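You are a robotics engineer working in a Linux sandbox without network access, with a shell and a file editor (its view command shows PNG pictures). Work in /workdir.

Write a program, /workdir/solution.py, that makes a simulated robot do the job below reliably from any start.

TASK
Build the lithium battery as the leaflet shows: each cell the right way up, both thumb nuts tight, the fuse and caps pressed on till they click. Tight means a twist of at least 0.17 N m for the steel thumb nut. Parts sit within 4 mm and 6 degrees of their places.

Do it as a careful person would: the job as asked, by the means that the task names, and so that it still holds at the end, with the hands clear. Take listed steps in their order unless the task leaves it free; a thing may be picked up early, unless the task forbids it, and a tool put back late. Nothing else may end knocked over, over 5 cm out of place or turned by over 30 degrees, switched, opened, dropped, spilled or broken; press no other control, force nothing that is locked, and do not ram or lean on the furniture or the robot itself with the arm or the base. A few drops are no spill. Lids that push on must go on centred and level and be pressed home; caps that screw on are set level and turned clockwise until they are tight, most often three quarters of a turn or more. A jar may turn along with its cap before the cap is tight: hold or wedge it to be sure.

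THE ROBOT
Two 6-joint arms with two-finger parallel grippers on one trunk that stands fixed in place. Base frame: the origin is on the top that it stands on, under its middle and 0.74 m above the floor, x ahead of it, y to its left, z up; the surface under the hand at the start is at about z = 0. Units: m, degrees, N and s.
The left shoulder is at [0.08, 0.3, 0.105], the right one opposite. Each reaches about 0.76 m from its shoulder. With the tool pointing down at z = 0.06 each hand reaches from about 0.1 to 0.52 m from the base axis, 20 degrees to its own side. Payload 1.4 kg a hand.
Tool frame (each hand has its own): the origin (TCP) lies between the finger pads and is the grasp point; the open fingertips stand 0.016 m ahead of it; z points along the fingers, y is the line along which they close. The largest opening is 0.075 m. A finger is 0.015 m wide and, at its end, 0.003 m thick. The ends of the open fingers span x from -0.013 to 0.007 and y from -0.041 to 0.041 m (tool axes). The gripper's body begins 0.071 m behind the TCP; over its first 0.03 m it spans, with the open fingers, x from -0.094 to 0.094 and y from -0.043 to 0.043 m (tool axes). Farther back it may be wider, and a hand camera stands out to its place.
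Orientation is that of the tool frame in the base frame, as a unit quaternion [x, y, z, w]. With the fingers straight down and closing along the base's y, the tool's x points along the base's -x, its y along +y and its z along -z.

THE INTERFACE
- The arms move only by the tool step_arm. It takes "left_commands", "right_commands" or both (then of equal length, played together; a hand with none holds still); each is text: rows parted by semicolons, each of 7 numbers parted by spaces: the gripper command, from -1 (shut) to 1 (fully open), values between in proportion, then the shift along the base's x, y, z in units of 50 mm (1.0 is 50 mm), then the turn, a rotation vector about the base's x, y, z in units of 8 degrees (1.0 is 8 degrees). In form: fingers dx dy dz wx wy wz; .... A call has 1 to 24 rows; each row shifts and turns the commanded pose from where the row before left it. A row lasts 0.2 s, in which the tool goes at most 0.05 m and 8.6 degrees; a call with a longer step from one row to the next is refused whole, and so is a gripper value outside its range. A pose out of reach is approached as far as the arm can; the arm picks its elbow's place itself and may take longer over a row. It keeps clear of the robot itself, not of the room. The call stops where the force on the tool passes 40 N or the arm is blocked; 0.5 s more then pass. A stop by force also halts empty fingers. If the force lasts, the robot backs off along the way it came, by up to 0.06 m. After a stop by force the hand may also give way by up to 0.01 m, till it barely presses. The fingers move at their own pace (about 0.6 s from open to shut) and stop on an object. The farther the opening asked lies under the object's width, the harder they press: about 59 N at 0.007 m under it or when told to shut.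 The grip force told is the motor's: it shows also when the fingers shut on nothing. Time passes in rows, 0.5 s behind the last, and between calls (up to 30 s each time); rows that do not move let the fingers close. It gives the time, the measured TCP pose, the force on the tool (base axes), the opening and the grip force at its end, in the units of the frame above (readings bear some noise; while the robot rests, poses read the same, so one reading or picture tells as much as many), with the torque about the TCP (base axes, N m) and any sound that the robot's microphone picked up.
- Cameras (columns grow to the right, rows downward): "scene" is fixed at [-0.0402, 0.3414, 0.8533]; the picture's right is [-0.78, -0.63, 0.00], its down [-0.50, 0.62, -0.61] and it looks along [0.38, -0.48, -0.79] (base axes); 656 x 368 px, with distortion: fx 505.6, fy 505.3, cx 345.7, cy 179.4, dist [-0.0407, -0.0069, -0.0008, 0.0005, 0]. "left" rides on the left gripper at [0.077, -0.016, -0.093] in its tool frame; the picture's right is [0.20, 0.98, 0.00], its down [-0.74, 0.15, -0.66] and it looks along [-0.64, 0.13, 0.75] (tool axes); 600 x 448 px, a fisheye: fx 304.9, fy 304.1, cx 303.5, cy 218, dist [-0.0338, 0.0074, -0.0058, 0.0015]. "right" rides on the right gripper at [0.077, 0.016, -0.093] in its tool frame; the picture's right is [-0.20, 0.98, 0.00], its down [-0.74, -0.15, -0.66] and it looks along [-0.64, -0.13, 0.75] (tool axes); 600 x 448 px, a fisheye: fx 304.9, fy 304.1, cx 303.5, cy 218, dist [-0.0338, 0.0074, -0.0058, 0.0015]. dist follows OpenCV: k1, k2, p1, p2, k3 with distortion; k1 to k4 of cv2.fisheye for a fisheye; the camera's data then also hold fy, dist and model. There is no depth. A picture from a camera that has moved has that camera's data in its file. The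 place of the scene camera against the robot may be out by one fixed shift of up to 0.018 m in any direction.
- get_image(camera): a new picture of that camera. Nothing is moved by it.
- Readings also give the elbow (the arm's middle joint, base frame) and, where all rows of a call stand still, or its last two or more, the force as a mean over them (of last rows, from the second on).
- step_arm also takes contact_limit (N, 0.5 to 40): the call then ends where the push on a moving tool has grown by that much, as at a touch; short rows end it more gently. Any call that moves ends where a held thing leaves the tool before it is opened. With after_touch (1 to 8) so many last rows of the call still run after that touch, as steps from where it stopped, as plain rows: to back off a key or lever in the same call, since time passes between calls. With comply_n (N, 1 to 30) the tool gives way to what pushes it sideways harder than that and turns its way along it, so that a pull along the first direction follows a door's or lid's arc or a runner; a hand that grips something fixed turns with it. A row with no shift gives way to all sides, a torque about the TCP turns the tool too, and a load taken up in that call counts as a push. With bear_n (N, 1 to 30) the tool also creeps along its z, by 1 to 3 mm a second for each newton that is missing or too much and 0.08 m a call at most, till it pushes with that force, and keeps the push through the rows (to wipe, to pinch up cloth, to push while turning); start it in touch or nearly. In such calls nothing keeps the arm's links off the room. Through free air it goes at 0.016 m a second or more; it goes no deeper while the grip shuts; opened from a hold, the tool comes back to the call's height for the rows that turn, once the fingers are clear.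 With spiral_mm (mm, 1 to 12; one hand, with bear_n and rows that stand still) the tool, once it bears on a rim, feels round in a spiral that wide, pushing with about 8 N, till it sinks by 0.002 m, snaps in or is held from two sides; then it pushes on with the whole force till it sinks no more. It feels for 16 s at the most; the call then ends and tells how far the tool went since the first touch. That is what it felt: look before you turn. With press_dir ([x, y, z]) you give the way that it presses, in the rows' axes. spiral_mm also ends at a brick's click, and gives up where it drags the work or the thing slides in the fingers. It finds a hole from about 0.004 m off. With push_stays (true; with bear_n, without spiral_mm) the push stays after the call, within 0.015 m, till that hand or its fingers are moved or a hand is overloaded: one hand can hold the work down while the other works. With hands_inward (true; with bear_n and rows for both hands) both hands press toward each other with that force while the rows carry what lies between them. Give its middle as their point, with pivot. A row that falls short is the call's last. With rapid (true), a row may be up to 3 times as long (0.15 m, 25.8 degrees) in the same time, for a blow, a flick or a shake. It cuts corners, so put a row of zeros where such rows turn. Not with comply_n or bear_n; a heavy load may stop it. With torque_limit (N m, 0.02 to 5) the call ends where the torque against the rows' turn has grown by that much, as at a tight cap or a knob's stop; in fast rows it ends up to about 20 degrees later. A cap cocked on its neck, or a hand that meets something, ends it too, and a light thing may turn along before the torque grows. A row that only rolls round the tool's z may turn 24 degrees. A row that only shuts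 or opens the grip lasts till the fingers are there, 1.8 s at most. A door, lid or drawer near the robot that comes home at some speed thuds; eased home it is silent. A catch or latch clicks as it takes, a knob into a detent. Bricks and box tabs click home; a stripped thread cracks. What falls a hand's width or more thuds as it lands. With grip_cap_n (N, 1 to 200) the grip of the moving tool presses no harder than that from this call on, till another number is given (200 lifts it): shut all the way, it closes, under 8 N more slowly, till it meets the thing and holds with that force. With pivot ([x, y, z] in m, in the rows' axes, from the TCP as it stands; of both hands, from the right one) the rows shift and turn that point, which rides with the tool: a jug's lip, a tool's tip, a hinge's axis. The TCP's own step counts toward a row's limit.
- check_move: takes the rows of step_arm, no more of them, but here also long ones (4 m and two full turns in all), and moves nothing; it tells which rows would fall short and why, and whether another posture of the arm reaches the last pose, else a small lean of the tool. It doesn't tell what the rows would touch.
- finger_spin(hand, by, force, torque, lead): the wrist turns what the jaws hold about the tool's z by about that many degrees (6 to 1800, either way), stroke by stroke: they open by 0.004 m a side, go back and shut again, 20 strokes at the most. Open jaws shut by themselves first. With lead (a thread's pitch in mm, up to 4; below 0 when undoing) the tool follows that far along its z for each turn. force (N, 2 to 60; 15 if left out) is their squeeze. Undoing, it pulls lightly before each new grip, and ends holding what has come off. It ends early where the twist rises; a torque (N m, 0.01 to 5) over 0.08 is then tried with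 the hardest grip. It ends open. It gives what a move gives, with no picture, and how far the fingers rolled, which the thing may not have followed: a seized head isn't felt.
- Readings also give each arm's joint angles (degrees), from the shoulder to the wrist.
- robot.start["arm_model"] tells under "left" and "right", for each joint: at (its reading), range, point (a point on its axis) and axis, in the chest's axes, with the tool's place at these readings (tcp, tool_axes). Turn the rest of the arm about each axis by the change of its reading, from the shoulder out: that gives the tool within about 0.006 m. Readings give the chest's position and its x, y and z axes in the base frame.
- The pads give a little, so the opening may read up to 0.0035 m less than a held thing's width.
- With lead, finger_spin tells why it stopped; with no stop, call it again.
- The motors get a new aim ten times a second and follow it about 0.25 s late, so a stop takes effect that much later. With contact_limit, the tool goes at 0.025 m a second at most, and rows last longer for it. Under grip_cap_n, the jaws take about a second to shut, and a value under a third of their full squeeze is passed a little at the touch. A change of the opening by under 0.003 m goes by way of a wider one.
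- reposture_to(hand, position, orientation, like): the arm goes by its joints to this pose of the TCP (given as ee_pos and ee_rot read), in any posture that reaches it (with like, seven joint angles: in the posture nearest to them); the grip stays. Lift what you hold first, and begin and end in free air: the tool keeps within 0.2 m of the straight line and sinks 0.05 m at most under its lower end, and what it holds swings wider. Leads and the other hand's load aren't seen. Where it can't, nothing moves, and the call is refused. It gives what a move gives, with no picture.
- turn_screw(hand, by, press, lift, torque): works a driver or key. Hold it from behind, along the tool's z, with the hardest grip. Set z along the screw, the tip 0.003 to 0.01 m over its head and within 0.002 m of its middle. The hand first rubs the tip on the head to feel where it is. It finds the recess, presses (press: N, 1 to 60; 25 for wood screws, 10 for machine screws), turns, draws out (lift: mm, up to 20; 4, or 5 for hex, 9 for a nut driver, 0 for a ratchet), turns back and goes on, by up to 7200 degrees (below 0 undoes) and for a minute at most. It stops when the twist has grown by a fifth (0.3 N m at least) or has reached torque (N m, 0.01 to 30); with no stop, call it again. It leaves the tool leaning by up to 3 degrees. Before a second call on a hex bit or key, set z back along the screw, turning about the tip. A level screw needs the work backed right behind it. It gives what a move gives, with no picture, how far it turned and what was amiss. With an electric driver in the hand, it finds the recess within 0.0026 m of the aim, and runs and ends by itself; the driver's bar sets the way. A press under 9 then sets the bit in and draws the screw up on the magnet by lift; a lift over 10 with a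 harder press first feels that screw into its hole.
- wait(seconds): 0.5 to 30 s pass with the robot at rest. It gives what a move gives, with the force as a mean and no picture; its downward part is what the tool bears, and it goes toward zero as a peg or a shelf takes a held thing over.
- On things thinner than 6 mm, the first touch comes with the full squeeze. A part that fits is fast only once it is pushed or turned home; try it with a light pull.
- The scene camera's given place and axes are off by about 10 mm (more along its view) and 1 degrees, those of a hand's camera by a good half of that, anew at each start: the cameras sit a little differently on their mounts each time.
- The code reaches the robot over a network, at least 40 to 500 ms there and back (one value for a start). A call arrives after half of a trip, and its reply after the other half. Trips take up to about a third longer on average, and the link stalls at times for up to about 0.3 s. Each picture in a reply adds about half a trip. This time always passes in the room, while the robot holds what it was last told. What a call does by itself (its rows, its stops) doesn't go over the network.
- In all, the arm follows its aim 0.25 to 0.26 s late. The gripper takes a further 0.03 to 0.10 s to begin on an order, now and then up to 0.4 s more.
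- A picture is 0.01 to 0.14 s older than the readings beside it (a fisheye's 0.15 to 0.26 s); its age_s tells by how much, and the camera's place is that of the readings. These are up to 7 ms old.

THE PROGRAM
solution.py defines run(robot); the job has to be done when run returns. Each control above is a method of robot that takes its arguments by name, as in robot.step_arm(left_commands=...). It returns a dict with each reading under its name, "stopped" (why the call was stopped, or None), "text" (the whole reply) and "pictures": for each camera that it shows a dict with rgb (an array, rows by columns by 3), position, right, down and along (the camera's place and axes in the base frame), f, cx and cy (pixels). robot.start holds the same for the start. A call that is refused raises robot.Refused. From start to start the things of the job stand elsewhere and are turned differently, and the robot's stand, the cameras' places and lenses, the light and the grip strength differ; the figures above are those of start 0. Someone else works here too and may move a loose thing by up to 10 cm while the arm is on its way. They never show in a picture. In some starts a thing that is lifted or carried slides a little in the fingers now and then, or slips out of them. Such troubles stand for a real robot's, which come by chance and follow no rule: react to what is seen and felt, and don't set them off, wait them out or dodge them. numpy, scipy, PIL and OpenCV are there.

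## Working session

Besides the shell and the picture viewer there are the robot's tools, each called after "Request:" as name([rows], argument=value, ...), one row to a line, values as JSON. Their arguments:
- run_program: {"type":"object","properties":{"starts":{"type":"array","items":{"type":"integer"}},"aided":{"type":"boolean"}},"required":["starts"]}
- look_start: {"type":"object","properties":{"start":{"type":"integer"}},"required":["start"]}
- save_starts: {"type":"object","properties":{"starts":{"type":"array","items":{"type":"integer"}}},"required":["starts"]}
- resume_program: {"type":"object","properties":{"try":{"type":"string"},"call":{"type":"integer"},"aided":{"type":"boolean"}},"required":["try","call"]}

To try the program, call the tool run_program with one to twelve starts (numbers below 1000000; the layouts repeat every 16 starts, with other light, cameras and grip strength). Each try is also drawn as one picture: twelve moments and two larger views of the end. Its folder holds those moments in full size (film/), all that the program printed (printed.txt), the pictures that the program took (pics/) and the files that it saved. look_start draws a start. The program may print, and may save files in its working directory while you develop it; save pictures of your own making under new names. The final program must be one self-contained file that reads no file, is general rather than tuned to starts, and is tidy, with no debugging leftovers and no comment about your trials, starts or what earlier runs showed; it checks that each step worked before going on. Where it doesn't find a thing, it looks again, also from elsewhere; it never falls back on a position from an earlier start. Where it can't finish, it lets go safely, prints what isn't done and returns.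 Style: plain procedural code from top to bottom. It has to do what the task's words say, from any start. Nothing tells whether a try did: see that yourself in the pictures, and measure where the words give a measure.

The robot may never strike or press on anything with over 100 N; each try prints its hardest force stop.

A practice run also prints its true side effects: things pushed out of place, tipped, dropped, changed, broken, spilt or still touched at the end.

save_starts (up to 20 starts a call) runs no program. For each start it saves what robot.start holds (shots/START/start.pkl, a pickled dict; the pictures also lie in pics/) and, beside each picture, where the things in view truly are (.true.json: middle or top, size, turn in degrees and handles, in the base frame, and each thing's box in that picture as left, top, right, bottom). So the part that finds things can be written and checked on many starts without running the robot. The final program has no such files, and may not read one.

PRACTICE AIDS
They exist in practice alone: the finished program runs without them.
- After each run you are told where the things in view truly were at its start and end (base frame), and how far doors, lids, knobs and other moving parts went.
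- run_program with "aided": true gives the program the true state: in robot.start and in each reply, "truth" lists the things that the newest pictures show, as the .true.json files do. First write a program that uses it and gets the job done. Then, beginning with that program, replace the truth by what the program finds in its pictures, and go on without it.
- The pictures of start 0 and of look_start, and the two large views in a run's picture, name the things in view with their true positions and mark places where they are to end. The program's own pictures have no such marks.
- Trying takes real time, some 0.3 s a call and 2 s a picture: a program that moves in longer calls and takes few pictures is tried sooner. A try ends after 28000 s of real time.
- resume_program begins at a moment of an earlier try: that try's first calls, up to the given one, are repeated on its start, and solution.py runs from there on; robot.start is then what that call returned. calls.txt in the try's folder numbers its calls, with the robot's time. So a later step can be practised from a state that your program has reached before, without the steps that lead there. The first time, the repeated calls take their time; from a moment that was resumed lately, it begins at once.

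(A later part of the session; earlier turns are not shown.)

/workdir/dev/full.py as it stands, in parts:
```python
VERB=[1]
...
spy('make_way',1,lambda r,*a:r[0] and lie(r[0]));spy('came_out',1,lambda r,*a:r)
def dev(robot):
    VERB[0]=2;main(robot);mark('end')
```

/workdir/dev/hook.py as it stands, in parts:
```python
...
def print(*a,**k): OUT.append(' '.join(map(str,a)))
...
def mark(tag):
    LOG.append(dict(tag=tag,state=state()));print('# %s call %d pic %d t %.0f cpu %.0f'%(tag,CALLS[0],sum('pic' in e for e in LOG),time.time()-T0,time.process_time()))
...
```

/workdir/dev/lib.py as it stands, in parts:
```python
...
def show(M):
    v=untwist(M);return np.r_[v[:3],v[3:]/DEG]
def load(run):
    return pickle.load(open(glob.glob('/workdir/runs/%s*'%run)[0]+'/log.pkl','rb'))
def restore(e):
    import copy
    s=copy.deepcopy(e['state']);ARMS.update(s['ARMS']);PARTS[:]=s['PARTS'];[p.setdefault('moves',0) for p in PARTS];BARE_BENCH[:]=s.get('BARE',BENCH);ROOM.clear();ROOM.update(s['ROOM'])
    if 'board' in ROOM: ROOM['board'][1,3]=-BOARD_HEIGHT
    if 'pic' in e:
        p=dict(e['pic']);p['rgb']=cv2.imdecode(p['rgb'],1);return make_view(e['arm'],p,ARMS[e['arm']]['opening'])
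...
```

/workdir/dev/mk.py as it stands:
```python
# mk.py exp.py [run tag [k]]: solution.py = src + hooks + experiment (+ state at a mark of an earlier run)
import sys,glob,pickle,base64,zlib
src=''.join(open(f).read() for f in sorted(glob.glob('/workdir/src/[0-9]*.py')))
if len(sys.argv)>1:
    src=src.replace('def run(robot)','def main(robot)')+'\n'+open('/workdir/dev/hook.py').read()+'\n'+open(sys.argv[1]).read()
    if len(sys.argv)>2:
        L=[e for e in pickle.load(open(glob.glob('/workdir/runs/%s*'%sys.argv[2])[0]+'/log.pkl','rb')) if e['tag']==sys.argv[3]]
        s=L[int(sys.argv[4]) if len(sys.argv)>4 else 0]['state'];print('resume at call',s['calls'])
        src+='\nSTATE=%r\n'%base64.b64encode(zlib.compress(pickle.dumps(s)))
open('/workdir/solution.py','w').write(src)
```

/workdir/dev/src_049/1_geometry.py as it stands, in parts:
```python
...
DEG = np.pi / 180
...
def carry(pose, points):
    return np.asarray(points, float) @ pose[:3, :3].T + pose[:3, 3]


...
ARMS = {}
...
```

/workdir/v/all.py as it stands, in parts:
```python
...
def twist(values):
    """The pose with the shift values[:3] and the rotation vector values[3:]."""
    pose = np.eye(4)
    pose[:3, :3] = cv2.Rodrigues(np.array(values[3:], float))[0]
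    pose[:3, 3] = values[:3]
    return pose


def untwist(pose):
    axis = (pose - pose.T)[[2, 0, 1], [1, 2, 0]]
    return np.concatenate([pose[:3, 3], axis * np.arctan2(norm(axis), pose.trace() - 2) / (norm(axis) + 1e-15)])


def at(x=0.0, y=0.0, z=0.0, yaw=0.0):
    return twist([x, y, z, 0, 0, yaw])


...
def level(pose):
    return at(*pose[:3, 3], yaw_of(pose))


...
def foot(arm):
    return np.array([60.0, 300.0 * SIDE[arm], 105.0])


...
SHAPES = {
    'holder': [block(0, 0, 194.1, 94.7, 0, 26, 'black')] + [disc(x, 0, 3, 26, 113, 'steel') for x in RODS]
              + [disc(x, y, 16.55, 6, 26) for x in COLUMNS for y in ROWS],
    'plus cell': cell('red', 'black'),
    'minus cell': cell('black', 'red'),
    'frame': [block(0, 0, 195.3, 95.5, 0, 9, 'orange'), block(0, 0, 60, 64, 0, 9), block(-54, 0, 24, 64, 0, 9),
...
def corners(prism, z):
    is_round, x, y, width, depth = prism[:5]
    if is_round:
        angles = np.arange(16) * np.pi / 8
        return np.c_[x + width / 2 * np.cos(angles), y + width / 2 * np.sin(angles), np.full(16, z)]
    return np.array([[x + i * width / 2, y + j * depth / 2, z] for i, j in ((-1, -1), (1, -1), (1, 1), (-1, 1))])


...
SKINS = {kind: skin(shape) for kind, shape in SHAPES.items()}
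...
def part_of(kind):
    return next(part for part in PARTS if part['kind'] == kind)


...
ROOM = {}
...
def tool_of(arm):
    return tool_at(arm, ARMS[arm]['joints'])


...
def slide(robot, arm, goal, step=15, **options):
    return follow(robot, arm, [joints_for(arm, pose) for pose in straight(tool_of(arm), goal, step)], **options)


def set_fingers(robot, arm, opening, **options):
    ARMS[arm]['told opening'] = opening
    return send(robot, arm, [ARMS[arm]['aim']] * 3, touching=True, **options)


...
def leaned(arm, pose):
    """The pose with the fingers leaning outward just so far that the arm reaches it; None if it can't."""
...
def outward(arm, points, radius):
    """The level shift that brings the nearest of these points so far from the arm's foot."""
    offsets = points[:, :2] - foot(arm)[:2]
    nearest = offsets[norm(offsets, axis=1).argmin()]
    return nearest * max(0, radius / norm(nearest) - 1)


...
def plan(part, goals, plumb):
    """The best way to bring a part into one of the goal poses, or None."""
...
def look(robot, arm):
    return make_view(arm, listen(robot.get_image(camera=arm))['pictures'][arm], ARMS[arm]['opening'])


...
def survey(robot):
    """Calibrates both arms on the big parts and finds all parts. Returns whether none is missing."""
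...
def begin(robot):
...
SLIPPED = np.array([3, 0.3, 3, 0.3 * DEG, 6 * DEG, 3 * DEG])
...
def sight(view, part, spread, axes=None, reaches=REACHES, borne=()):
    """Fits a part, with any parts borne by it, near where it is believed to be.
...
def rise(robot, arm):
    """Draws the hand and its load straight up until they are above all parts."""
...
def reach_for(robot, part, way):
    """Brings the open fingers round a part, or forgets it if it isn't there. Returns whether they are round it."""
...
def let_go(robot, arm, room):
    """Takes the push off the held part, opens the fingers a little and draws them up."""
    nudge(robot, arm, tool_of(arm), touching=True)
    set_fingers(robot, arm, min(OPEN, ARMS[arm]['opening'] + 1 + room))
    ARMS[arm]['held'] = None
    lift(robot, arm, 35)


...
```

View /workdir/v/b.png

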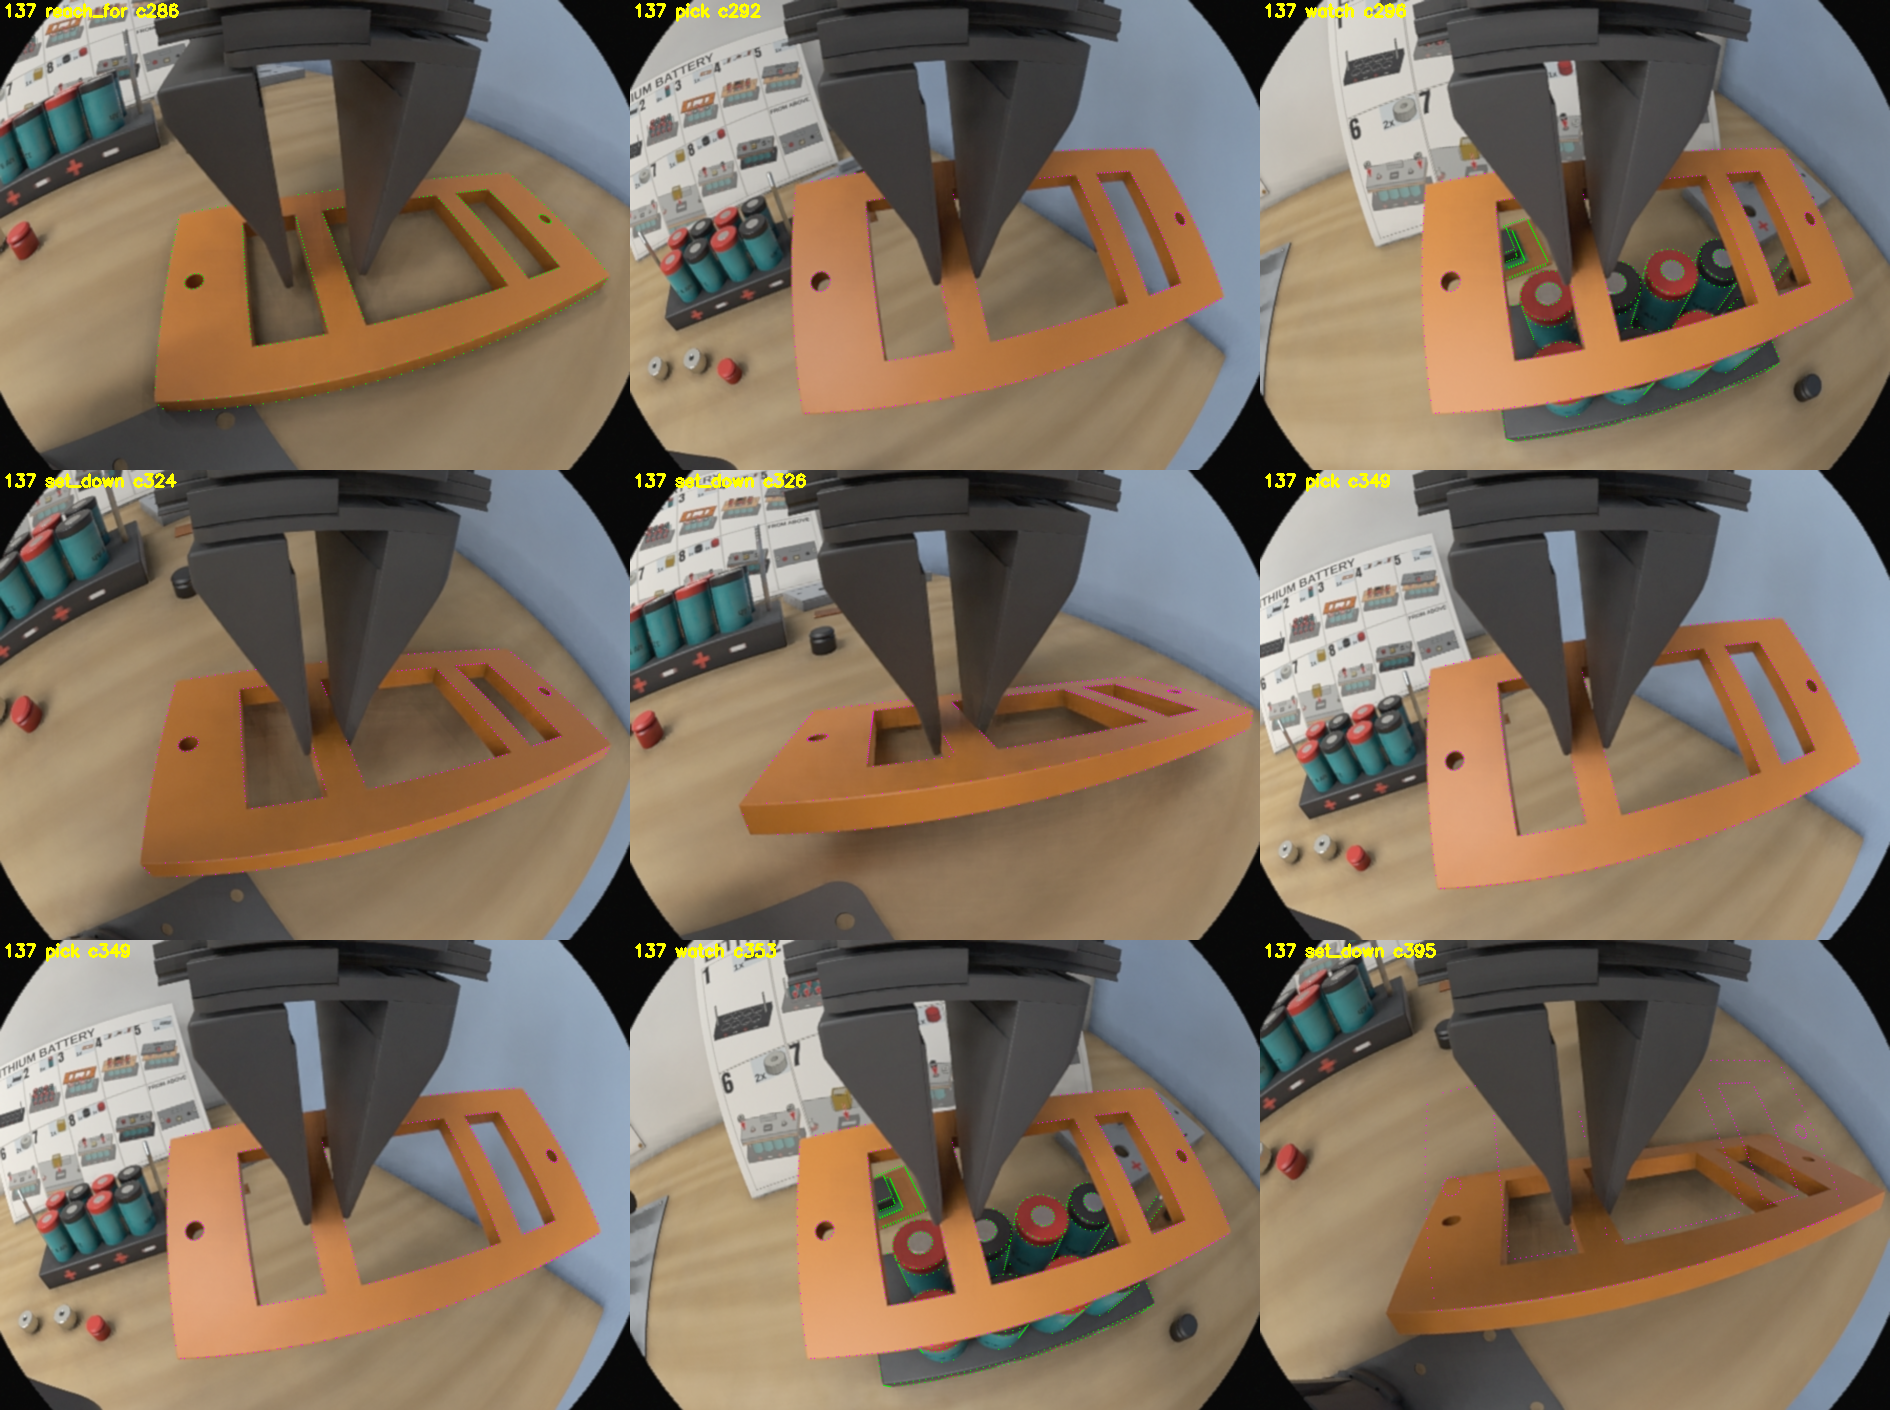

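View /workdir/v/a.png

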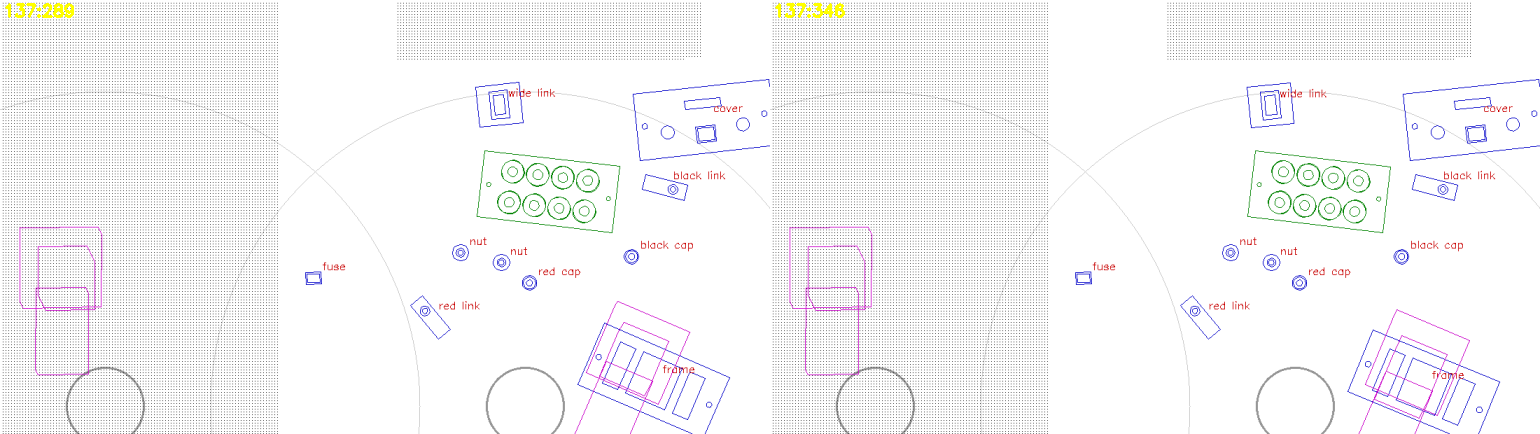

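```bash
cd /workdir; export OMP_NUM_THREADS=1; sed -n 1,60p src/1_geometry.py | grep -n "FOOT\|foot\|UPPER\|FORE\|CRANK\|HAND" ; grep -n -A3 "def foot" src/1_geometry.py; cat > dev/t15.py <<'E'
exec(open('/workdir/dev/lib.py').read())
for run,cs in (('049_start137',(288,292,324,326,345,349,393,395)),('047_start121',(316,320)),('046_start105',(290,294))):
  L=load(run)
  I=[i for i,e in enumerate(L) if 'pic' in e]
  for c in cs:
    k=min(range(len(I)),key=lambda k:abs(L[I[k]]['state']['calls']-c));e=L[I[k]];v=restore(e);nx=L[I[k]+1]['state']
    p=[q for q in nx['PARTS'] if q['kind']=='frame'][0]
    pose=v['tool']@p['in hand'] if ARMS['right']['held'] else p['pose']
    print(run,e['tag'],e['state']['calls'],'J',(v['joints']/DEG).round(),'tcp',v['tool'][:3,3].round(),'corners',carry(pose,corners(SHAPES['frame'][0],0)).round().astype(int).tolist())
E
python3 dev/t15.py; ls runs/049_start137/film; grep -n "^2[89][0-9] \|^3[2-9][0-9] " runs/049_start137/calls.txt | awk 'NR%6==0' | cut -d: -f2 | tr '\n' ';'
```

```text
79:def foot(arm):
80-    return np.array([60.0, 300.0 * SIDE[arm], 105.0])
81-
82-
049_start137 reach_for 286 J [-67. -21. 144.  51.  -5. -40.] tcp [ 107. -450.   24.] corners [[90, -376, 2], [12, -555, 5], [100, -593, 5], [178, -414, 1]]
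049_start137 pick 292 J [-67. -18. 109.  83.  -5. -40.] tcp [ 114. -465.  168.] corners [[103, -393, 130], [22, -571, 134], [103, -607, 170], [184, -429, 166]]
049_start137 set_down 324 J [-55.  -3. 128.  66.   8. -29.] tcp [ 114. -456.   56.] corners [[93, -380, 59], [16, -560, 56], [97, -594, 17], [173, -414, 19]]
049_start137 set_down 326 J [-68. -26. 145.  50.  -7. -41.] tcp [ 111. -456.   35.] corners [[96, -381, 35], [16, -559, 38], [97, -597, 4], [177, -419, 1]]
049_start137 reach_for 341 J [-77. -27. 147.  51. -12. -50.] tcp [  97. -449.   25.] corners [[80, -376, 2], [6, -556, 5], [94, -592, 4], [168, -412, 1]]
049_start137 pick 349 J [-76. -23. 111.  82. -12. -49.] tcp [ 104. -468.  171.] corners [[96, -399, 124], [16, -576, 136], [94, -609, 180], [175, -431, 168]]
049_start137 set_down 393 J [-59.  -6. 128.  68.   5. -33.] tcp [ 105. -454.   60.] corners [[89, -379, 34], [10, -558, 37], [97, -596, 44], [176, -418, 42]]
049_start137 set_down 395 J [-57.  -3. 130.  66.   8. -31.] tcp [ 101. -453.   51.] corners [[92, -383, 24], [18, -564, 33], [106, -599, 42], [180, -419, 33]]
047_start121 reach_for 315 J [-80. -32. 151.  48. -20. -52.] tcp [ 107. -449.   24.] corners [[91, -376, 1], [14, -556, 4], [102, -593, 4], [179, -414, 1]]
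047_start121 pick 320 J [-79. -27. 115.  79. -18. -50.] tcp [ 111. -463.  166.] corners [[105, -393, 122], [27, -572, 122], [102, -605, 171], [180, -426, 171]]
046_start105 reach_for 290 J [-73. -28. 147.  49. -11. -45.] tcp [ 108. -451.   27.] corners [[101, -594, 5], [178, -414, 2], [90, -376, 2], [13, -556, 5]]
046_start105 pick 294 J [-72. -24. 113.  81. -11. -44.] tcp [ 113. -462.  168.] corners [[102, -603, 174], [183, -425, 171], [106, -391, 126], [25, -569, 129]]
00_0s.png
01_32s.png
02_70s.png
03_123s.png
04_158s.png
05_202s.png
06_254s.png
07_317s.png
08_400s.png
09_560s.png
10_691s.png
11_847s.png
285 611.5 s step_arm;291 622.3 s step_arm;297 635.0 s step_arm;323 685.8 s step_arm;329 693.7 s step_arm;335 704.4 s get_image;341 719.6 s get_image;347 731.3 s step_arm;353 742.6 s get_image;359 752.5 s step_arm;365 760.8 s get_image;371 770.7 s step_arm;377 778.8 s get_image;383 802.9 s step_arm;389 813.2 s step_arm;395 834.3 s get_image;
```

View /workdir/runs/049_start137/film.png

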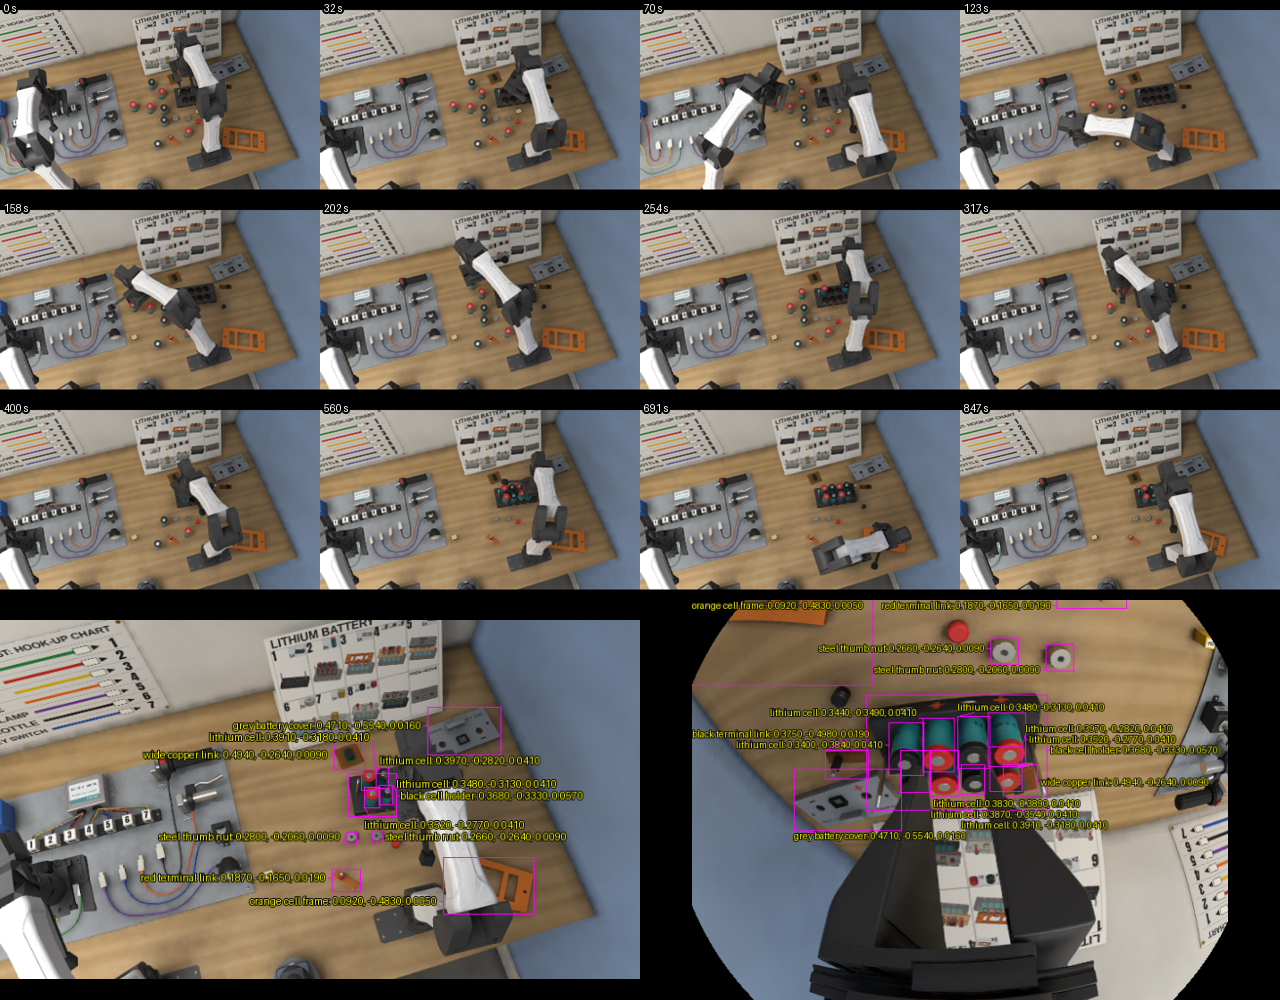

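```bash
cd /workdir; export OMP_NUM_THREADS=1; python3 - <<'E'
s=open('dev/full.py').read()
s=s[:s.index('def dev(robot)')]+'''def dev(robot):
    VERB[0]=0;begin(robot);survey(robot);print(ROOM['wall']);p=part_of('frame');H=part_of('holder')['pose']
    w=plan(p,[level(H)@at(z=76)],45);arm=w['arm'];g=w['grasp'];print(arm,show(p['pose']),w['cost'])
    print('reach',reach_for(robot,p,w))
    off=untwist(inv(tool_of(arm))@p['pose']@g);set_fingers(robot,arm,0)
    p.update({'in hand':twist(off*[1,0,1,0,1,0])@inv(g),'width':w['width'],'home':p['pose']});ARMS[arm]['held']=p
    T=tool_of(arm);out=carry(p['pose'],SKINS['frame'][0]);d=outward(arm,out,100);d=d/norm(d)
    for name,sh in (('x',np.array([45.,0])),('out',d*45),('now',d*18)):
        path=[at(z=8)@T,at(*sh,8)@T]+[leaned(arm,at(*sh,z)@T) for z in (20,35,50,65,80,100,120,145)]
        back=[];first=None
        for q in path:
            r=slide(robot,arm,q);back.insert(0,q);v=look(robot,arm);p['pose']=v['tool']@p['in hand']
            P=sight(v,p,SLIPPED,v['tool'])[0];p['in hand']=inv(v['tool'])@P;first=p['in hand'] if first is None else first
            C=carry(P,corners(SHAPES['frame'][0],0));c=C[norm(C[:,:2]-foot(arm)[:2],axis=1).argmin()];ch=show(inv(first)@p['in hand'])
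            print(name,'tcp',v['tool'][:3,3].round(),'J',(v['joints'][:2]/DEG).round(),'corner',c.round(),'r%.0f'%norm(c[:2]-foot(arm)[:2]),'xmin %.0f'%C[:,0].min(),ch[3:],np.array(r[arm+'_contact_force']))
            if abs(ch[3])>6: break
        for q in back[1:]+[T]: slide(robot,arm,q)
    let_go(robot,arm,13);rise(robot,arm);mark('end')
TAIL=40
'''
open('dev/e14.py','w').write(s)
E
python3 dev/mk.py dev/e14.py; python3 dev/pl6.py 049_start127:829:"red cap" 6 | cut -c1-220| head -8;  R=049 CROP=100,500,0,400 python3 dev/multi.py 2 0.5 127:827,829
```

```text
[ 301.83 -297.18    9.54  119.35   15.49 -119.44] [-1. -0.  0.] {'wall': array([[  0.  ,   1.  ,   0.  , 699.06]]), 'board': array([[  0.  ,  -1.  ,   0.  ,  52.94],
       [  0.  ,   0.  ,   1.  , -80.  ]])}
Counter({('left', np.False_, np.False_, False): 132, ('right', np.True_, np.False_, False): 73, ('right', np.False_, np.False_, False): 61, ('left', np.True_, np.False_, False): 2})
('right', np.float64(12.3), np.float64(0.9), inf, array([ 0.68,  0.18, -0.71]), array([-0.68, -0.18, -0.71]), array([ -9., -38., 162.,  13., -15., -16.]))
('right', np.float64(12.0), np.float64(0.7), inf, array([ 0.68,  0.18, -0.71]), array([-0.68, -0.18, -0.71]), array([ -9., -37., 162.,  11., -15., -16.]))
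('right', np.float64(16.7), np.float64(-1.5), inf, array([ 0.62,  0.16, -0.77]), array([-0.74, -0.2 , -0.64]), array([ -7., -33., 158.,  17., -13., -16.]))
('right', np.float64(16.4), np.float64(-3.2), inf, array([ 0.62,  0.16, -0.77]), array([-0.74, -0.2 , -0.64]), array([ -7., -32., 158.,  15., -12., -16.]))
('right', np.float64(21.2), np.float64(-8.1), inf, array([ 0.55,  0.15, -0.82]), array([-0.79, -0.21, -0.57]), array([ -5., -28., 153.,  21., -10., -15.]))
```

View /workdir/v/a.png

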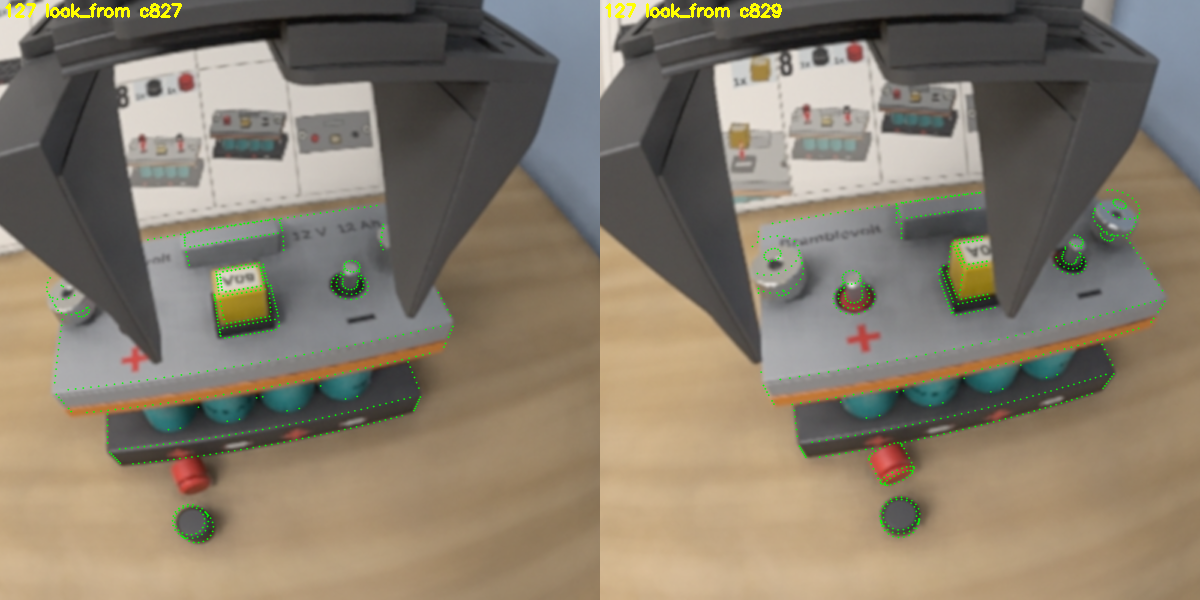

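Request:
run_program(starts=[137])

```text
start 137: the program ran to its end; ended at 175 s after 132 calls; force stops 0; side effects: none; picture: runs/050_start137/film.png
truly, at the start (base frame, m): 
truly, at the end (base frame, m): 
55. -451.  140.] J [-54. -19.] corner [ 137. -376.  121.] r108 xmin 59 [-0.  0. -0.] [ 0.1  0.7 -2.1]
x tcp [ 154. -450.  165.] J [-54. -18.] corner [ 136. -374.  146.] r106 xmin 58 [-0.  0.  0.] [ 0.8  0.5 -1.1]
out tcp [ 109. -449.   28.] J [-66. -21.] corner [  90. -374.   10.] r80 xmin 13 [-0. -0. -0.] [ 0.5  0.8 -1.6]
out tcp [ 126. -492.   29.] J [-67. -10.] corner [ 108. -417.   11.] r126 xmin 29 [-0.  0.  0.] [-0.2  1.7 -1.9]
out tcp [ 125. -493.   41.] J [-67. -11.] corner [ 107. -418.   22.] r127 xmin 30 [-0.  0.  0.] [ 1.1  0.5 -0.8]
out tcp [ 125. -492.   57.] J [-67. -12.] corner [ 107. -417.   38.] r126 xmin 29 [-0.  0.  0.] [ 0.6  0.4 -1.6]
out tcp [ 126. -493.   72.] J [-67. -13.] corner [ 108. -418.   52.] r127 xmin 30 [-0. -0. -0.] [ 0.2 -1.4 -1.5]
out tcp [ 126. -492.   85.] J [-67. -14.] corner [ 109. -417.   66.] r127 xmin 29 [-0. -0. -0.] [-1.  -0.5 -1.5]
out tcp [ 125. -492.  101.] J [-67. -14.] corner [ 107. -417.   82.] r126 xmin 29 [-0. -0.  0.] [ 0.1  0.1 -1.3]
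out tcp [ 127. -493.  122.] J [-66. -14.] corner [ 109. -418.  103.] r128 xmin 31 [-0.  0.  0.] [-0.2  1.  -2.9]
out tcp [ 127. -493.  140.] J [-66. -13.] corner [ 108. -418.  122.] r127 xmin 31 [-0.  0.  0.] [-0.3  1.5 -2.4]
out tcp [ 126. -492.  166.] J [-67. -13.] corner [ 108. -417.  148.] r126 xmin 30 [-0.  0.  0.] [ 0.2 -0.2 -2.2]
now tcp [ 109. -448.   28.] J [-66. -21.] corner [  91. -373.    9.] r79 xmin 12 [ 0.  0. -0.] [-0.3 -0.8 -2.3]
now tcp [ 117. -468.   29.] J [-67. -17.] corner [  99. -393.   10.] r101 xmin 21 [-0.  0.  0.] [-1.   1.4 -1.7]
now tcp [ 116. -467.   42.] J [-66. -18.] corner [  98. -392.   23.] r100 xmin 20 [-0.  0.  0.] [-0.2  0.2 -2.9]
now tcp [ 118. -468.   55.] J [-66. -18.] corner [ 100. -393.   36.] r101 xmin 22 [-0.  0.  0.] [-0.5  0.1 -1.5]
now tcp [ 115. -467.   71.] J [-67. -20.] corner [  96. -392.   52.] r99 xmin 19 [0. 0. 0.] [ 1.7  0.5 -2.8]
now tcp [ 116. -466.   86.] J [-66. -20.] corner [  98. -391.   68.] r98 xmin 19 [-0.  0.  0.] [-0.3  0.7 -1.6]
now tcp [ 116. -467.  102.] J [-67. -20.] corner [  98. -392.   83.] r99 xmin 19 [-0.  0.  0.] [-0.8  1.1 -2.7]
now tcp [ 117. -469.  120.] J [-67. -19.] corner [  99. -394.  101.] r101 xmin 20 [-0.  0.  0.] [ 0.3  1.  -0.5]
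now tcp [ 116. -468.  141.] J [-67. -19.] corner [  97. -393.  122.] r100 xmin 20 [-0.  0.  0.] [ 1.1  1.2 -2.3]
now tcp [ 117. -467.  166.] J [-66. -19.] corner [  98. -392.  147.] r100 xmin 21 [-0.  0.  0.] [-0.2  0.6 -3.1]
# end call 132 pic 46 t 182 cpu 32
```

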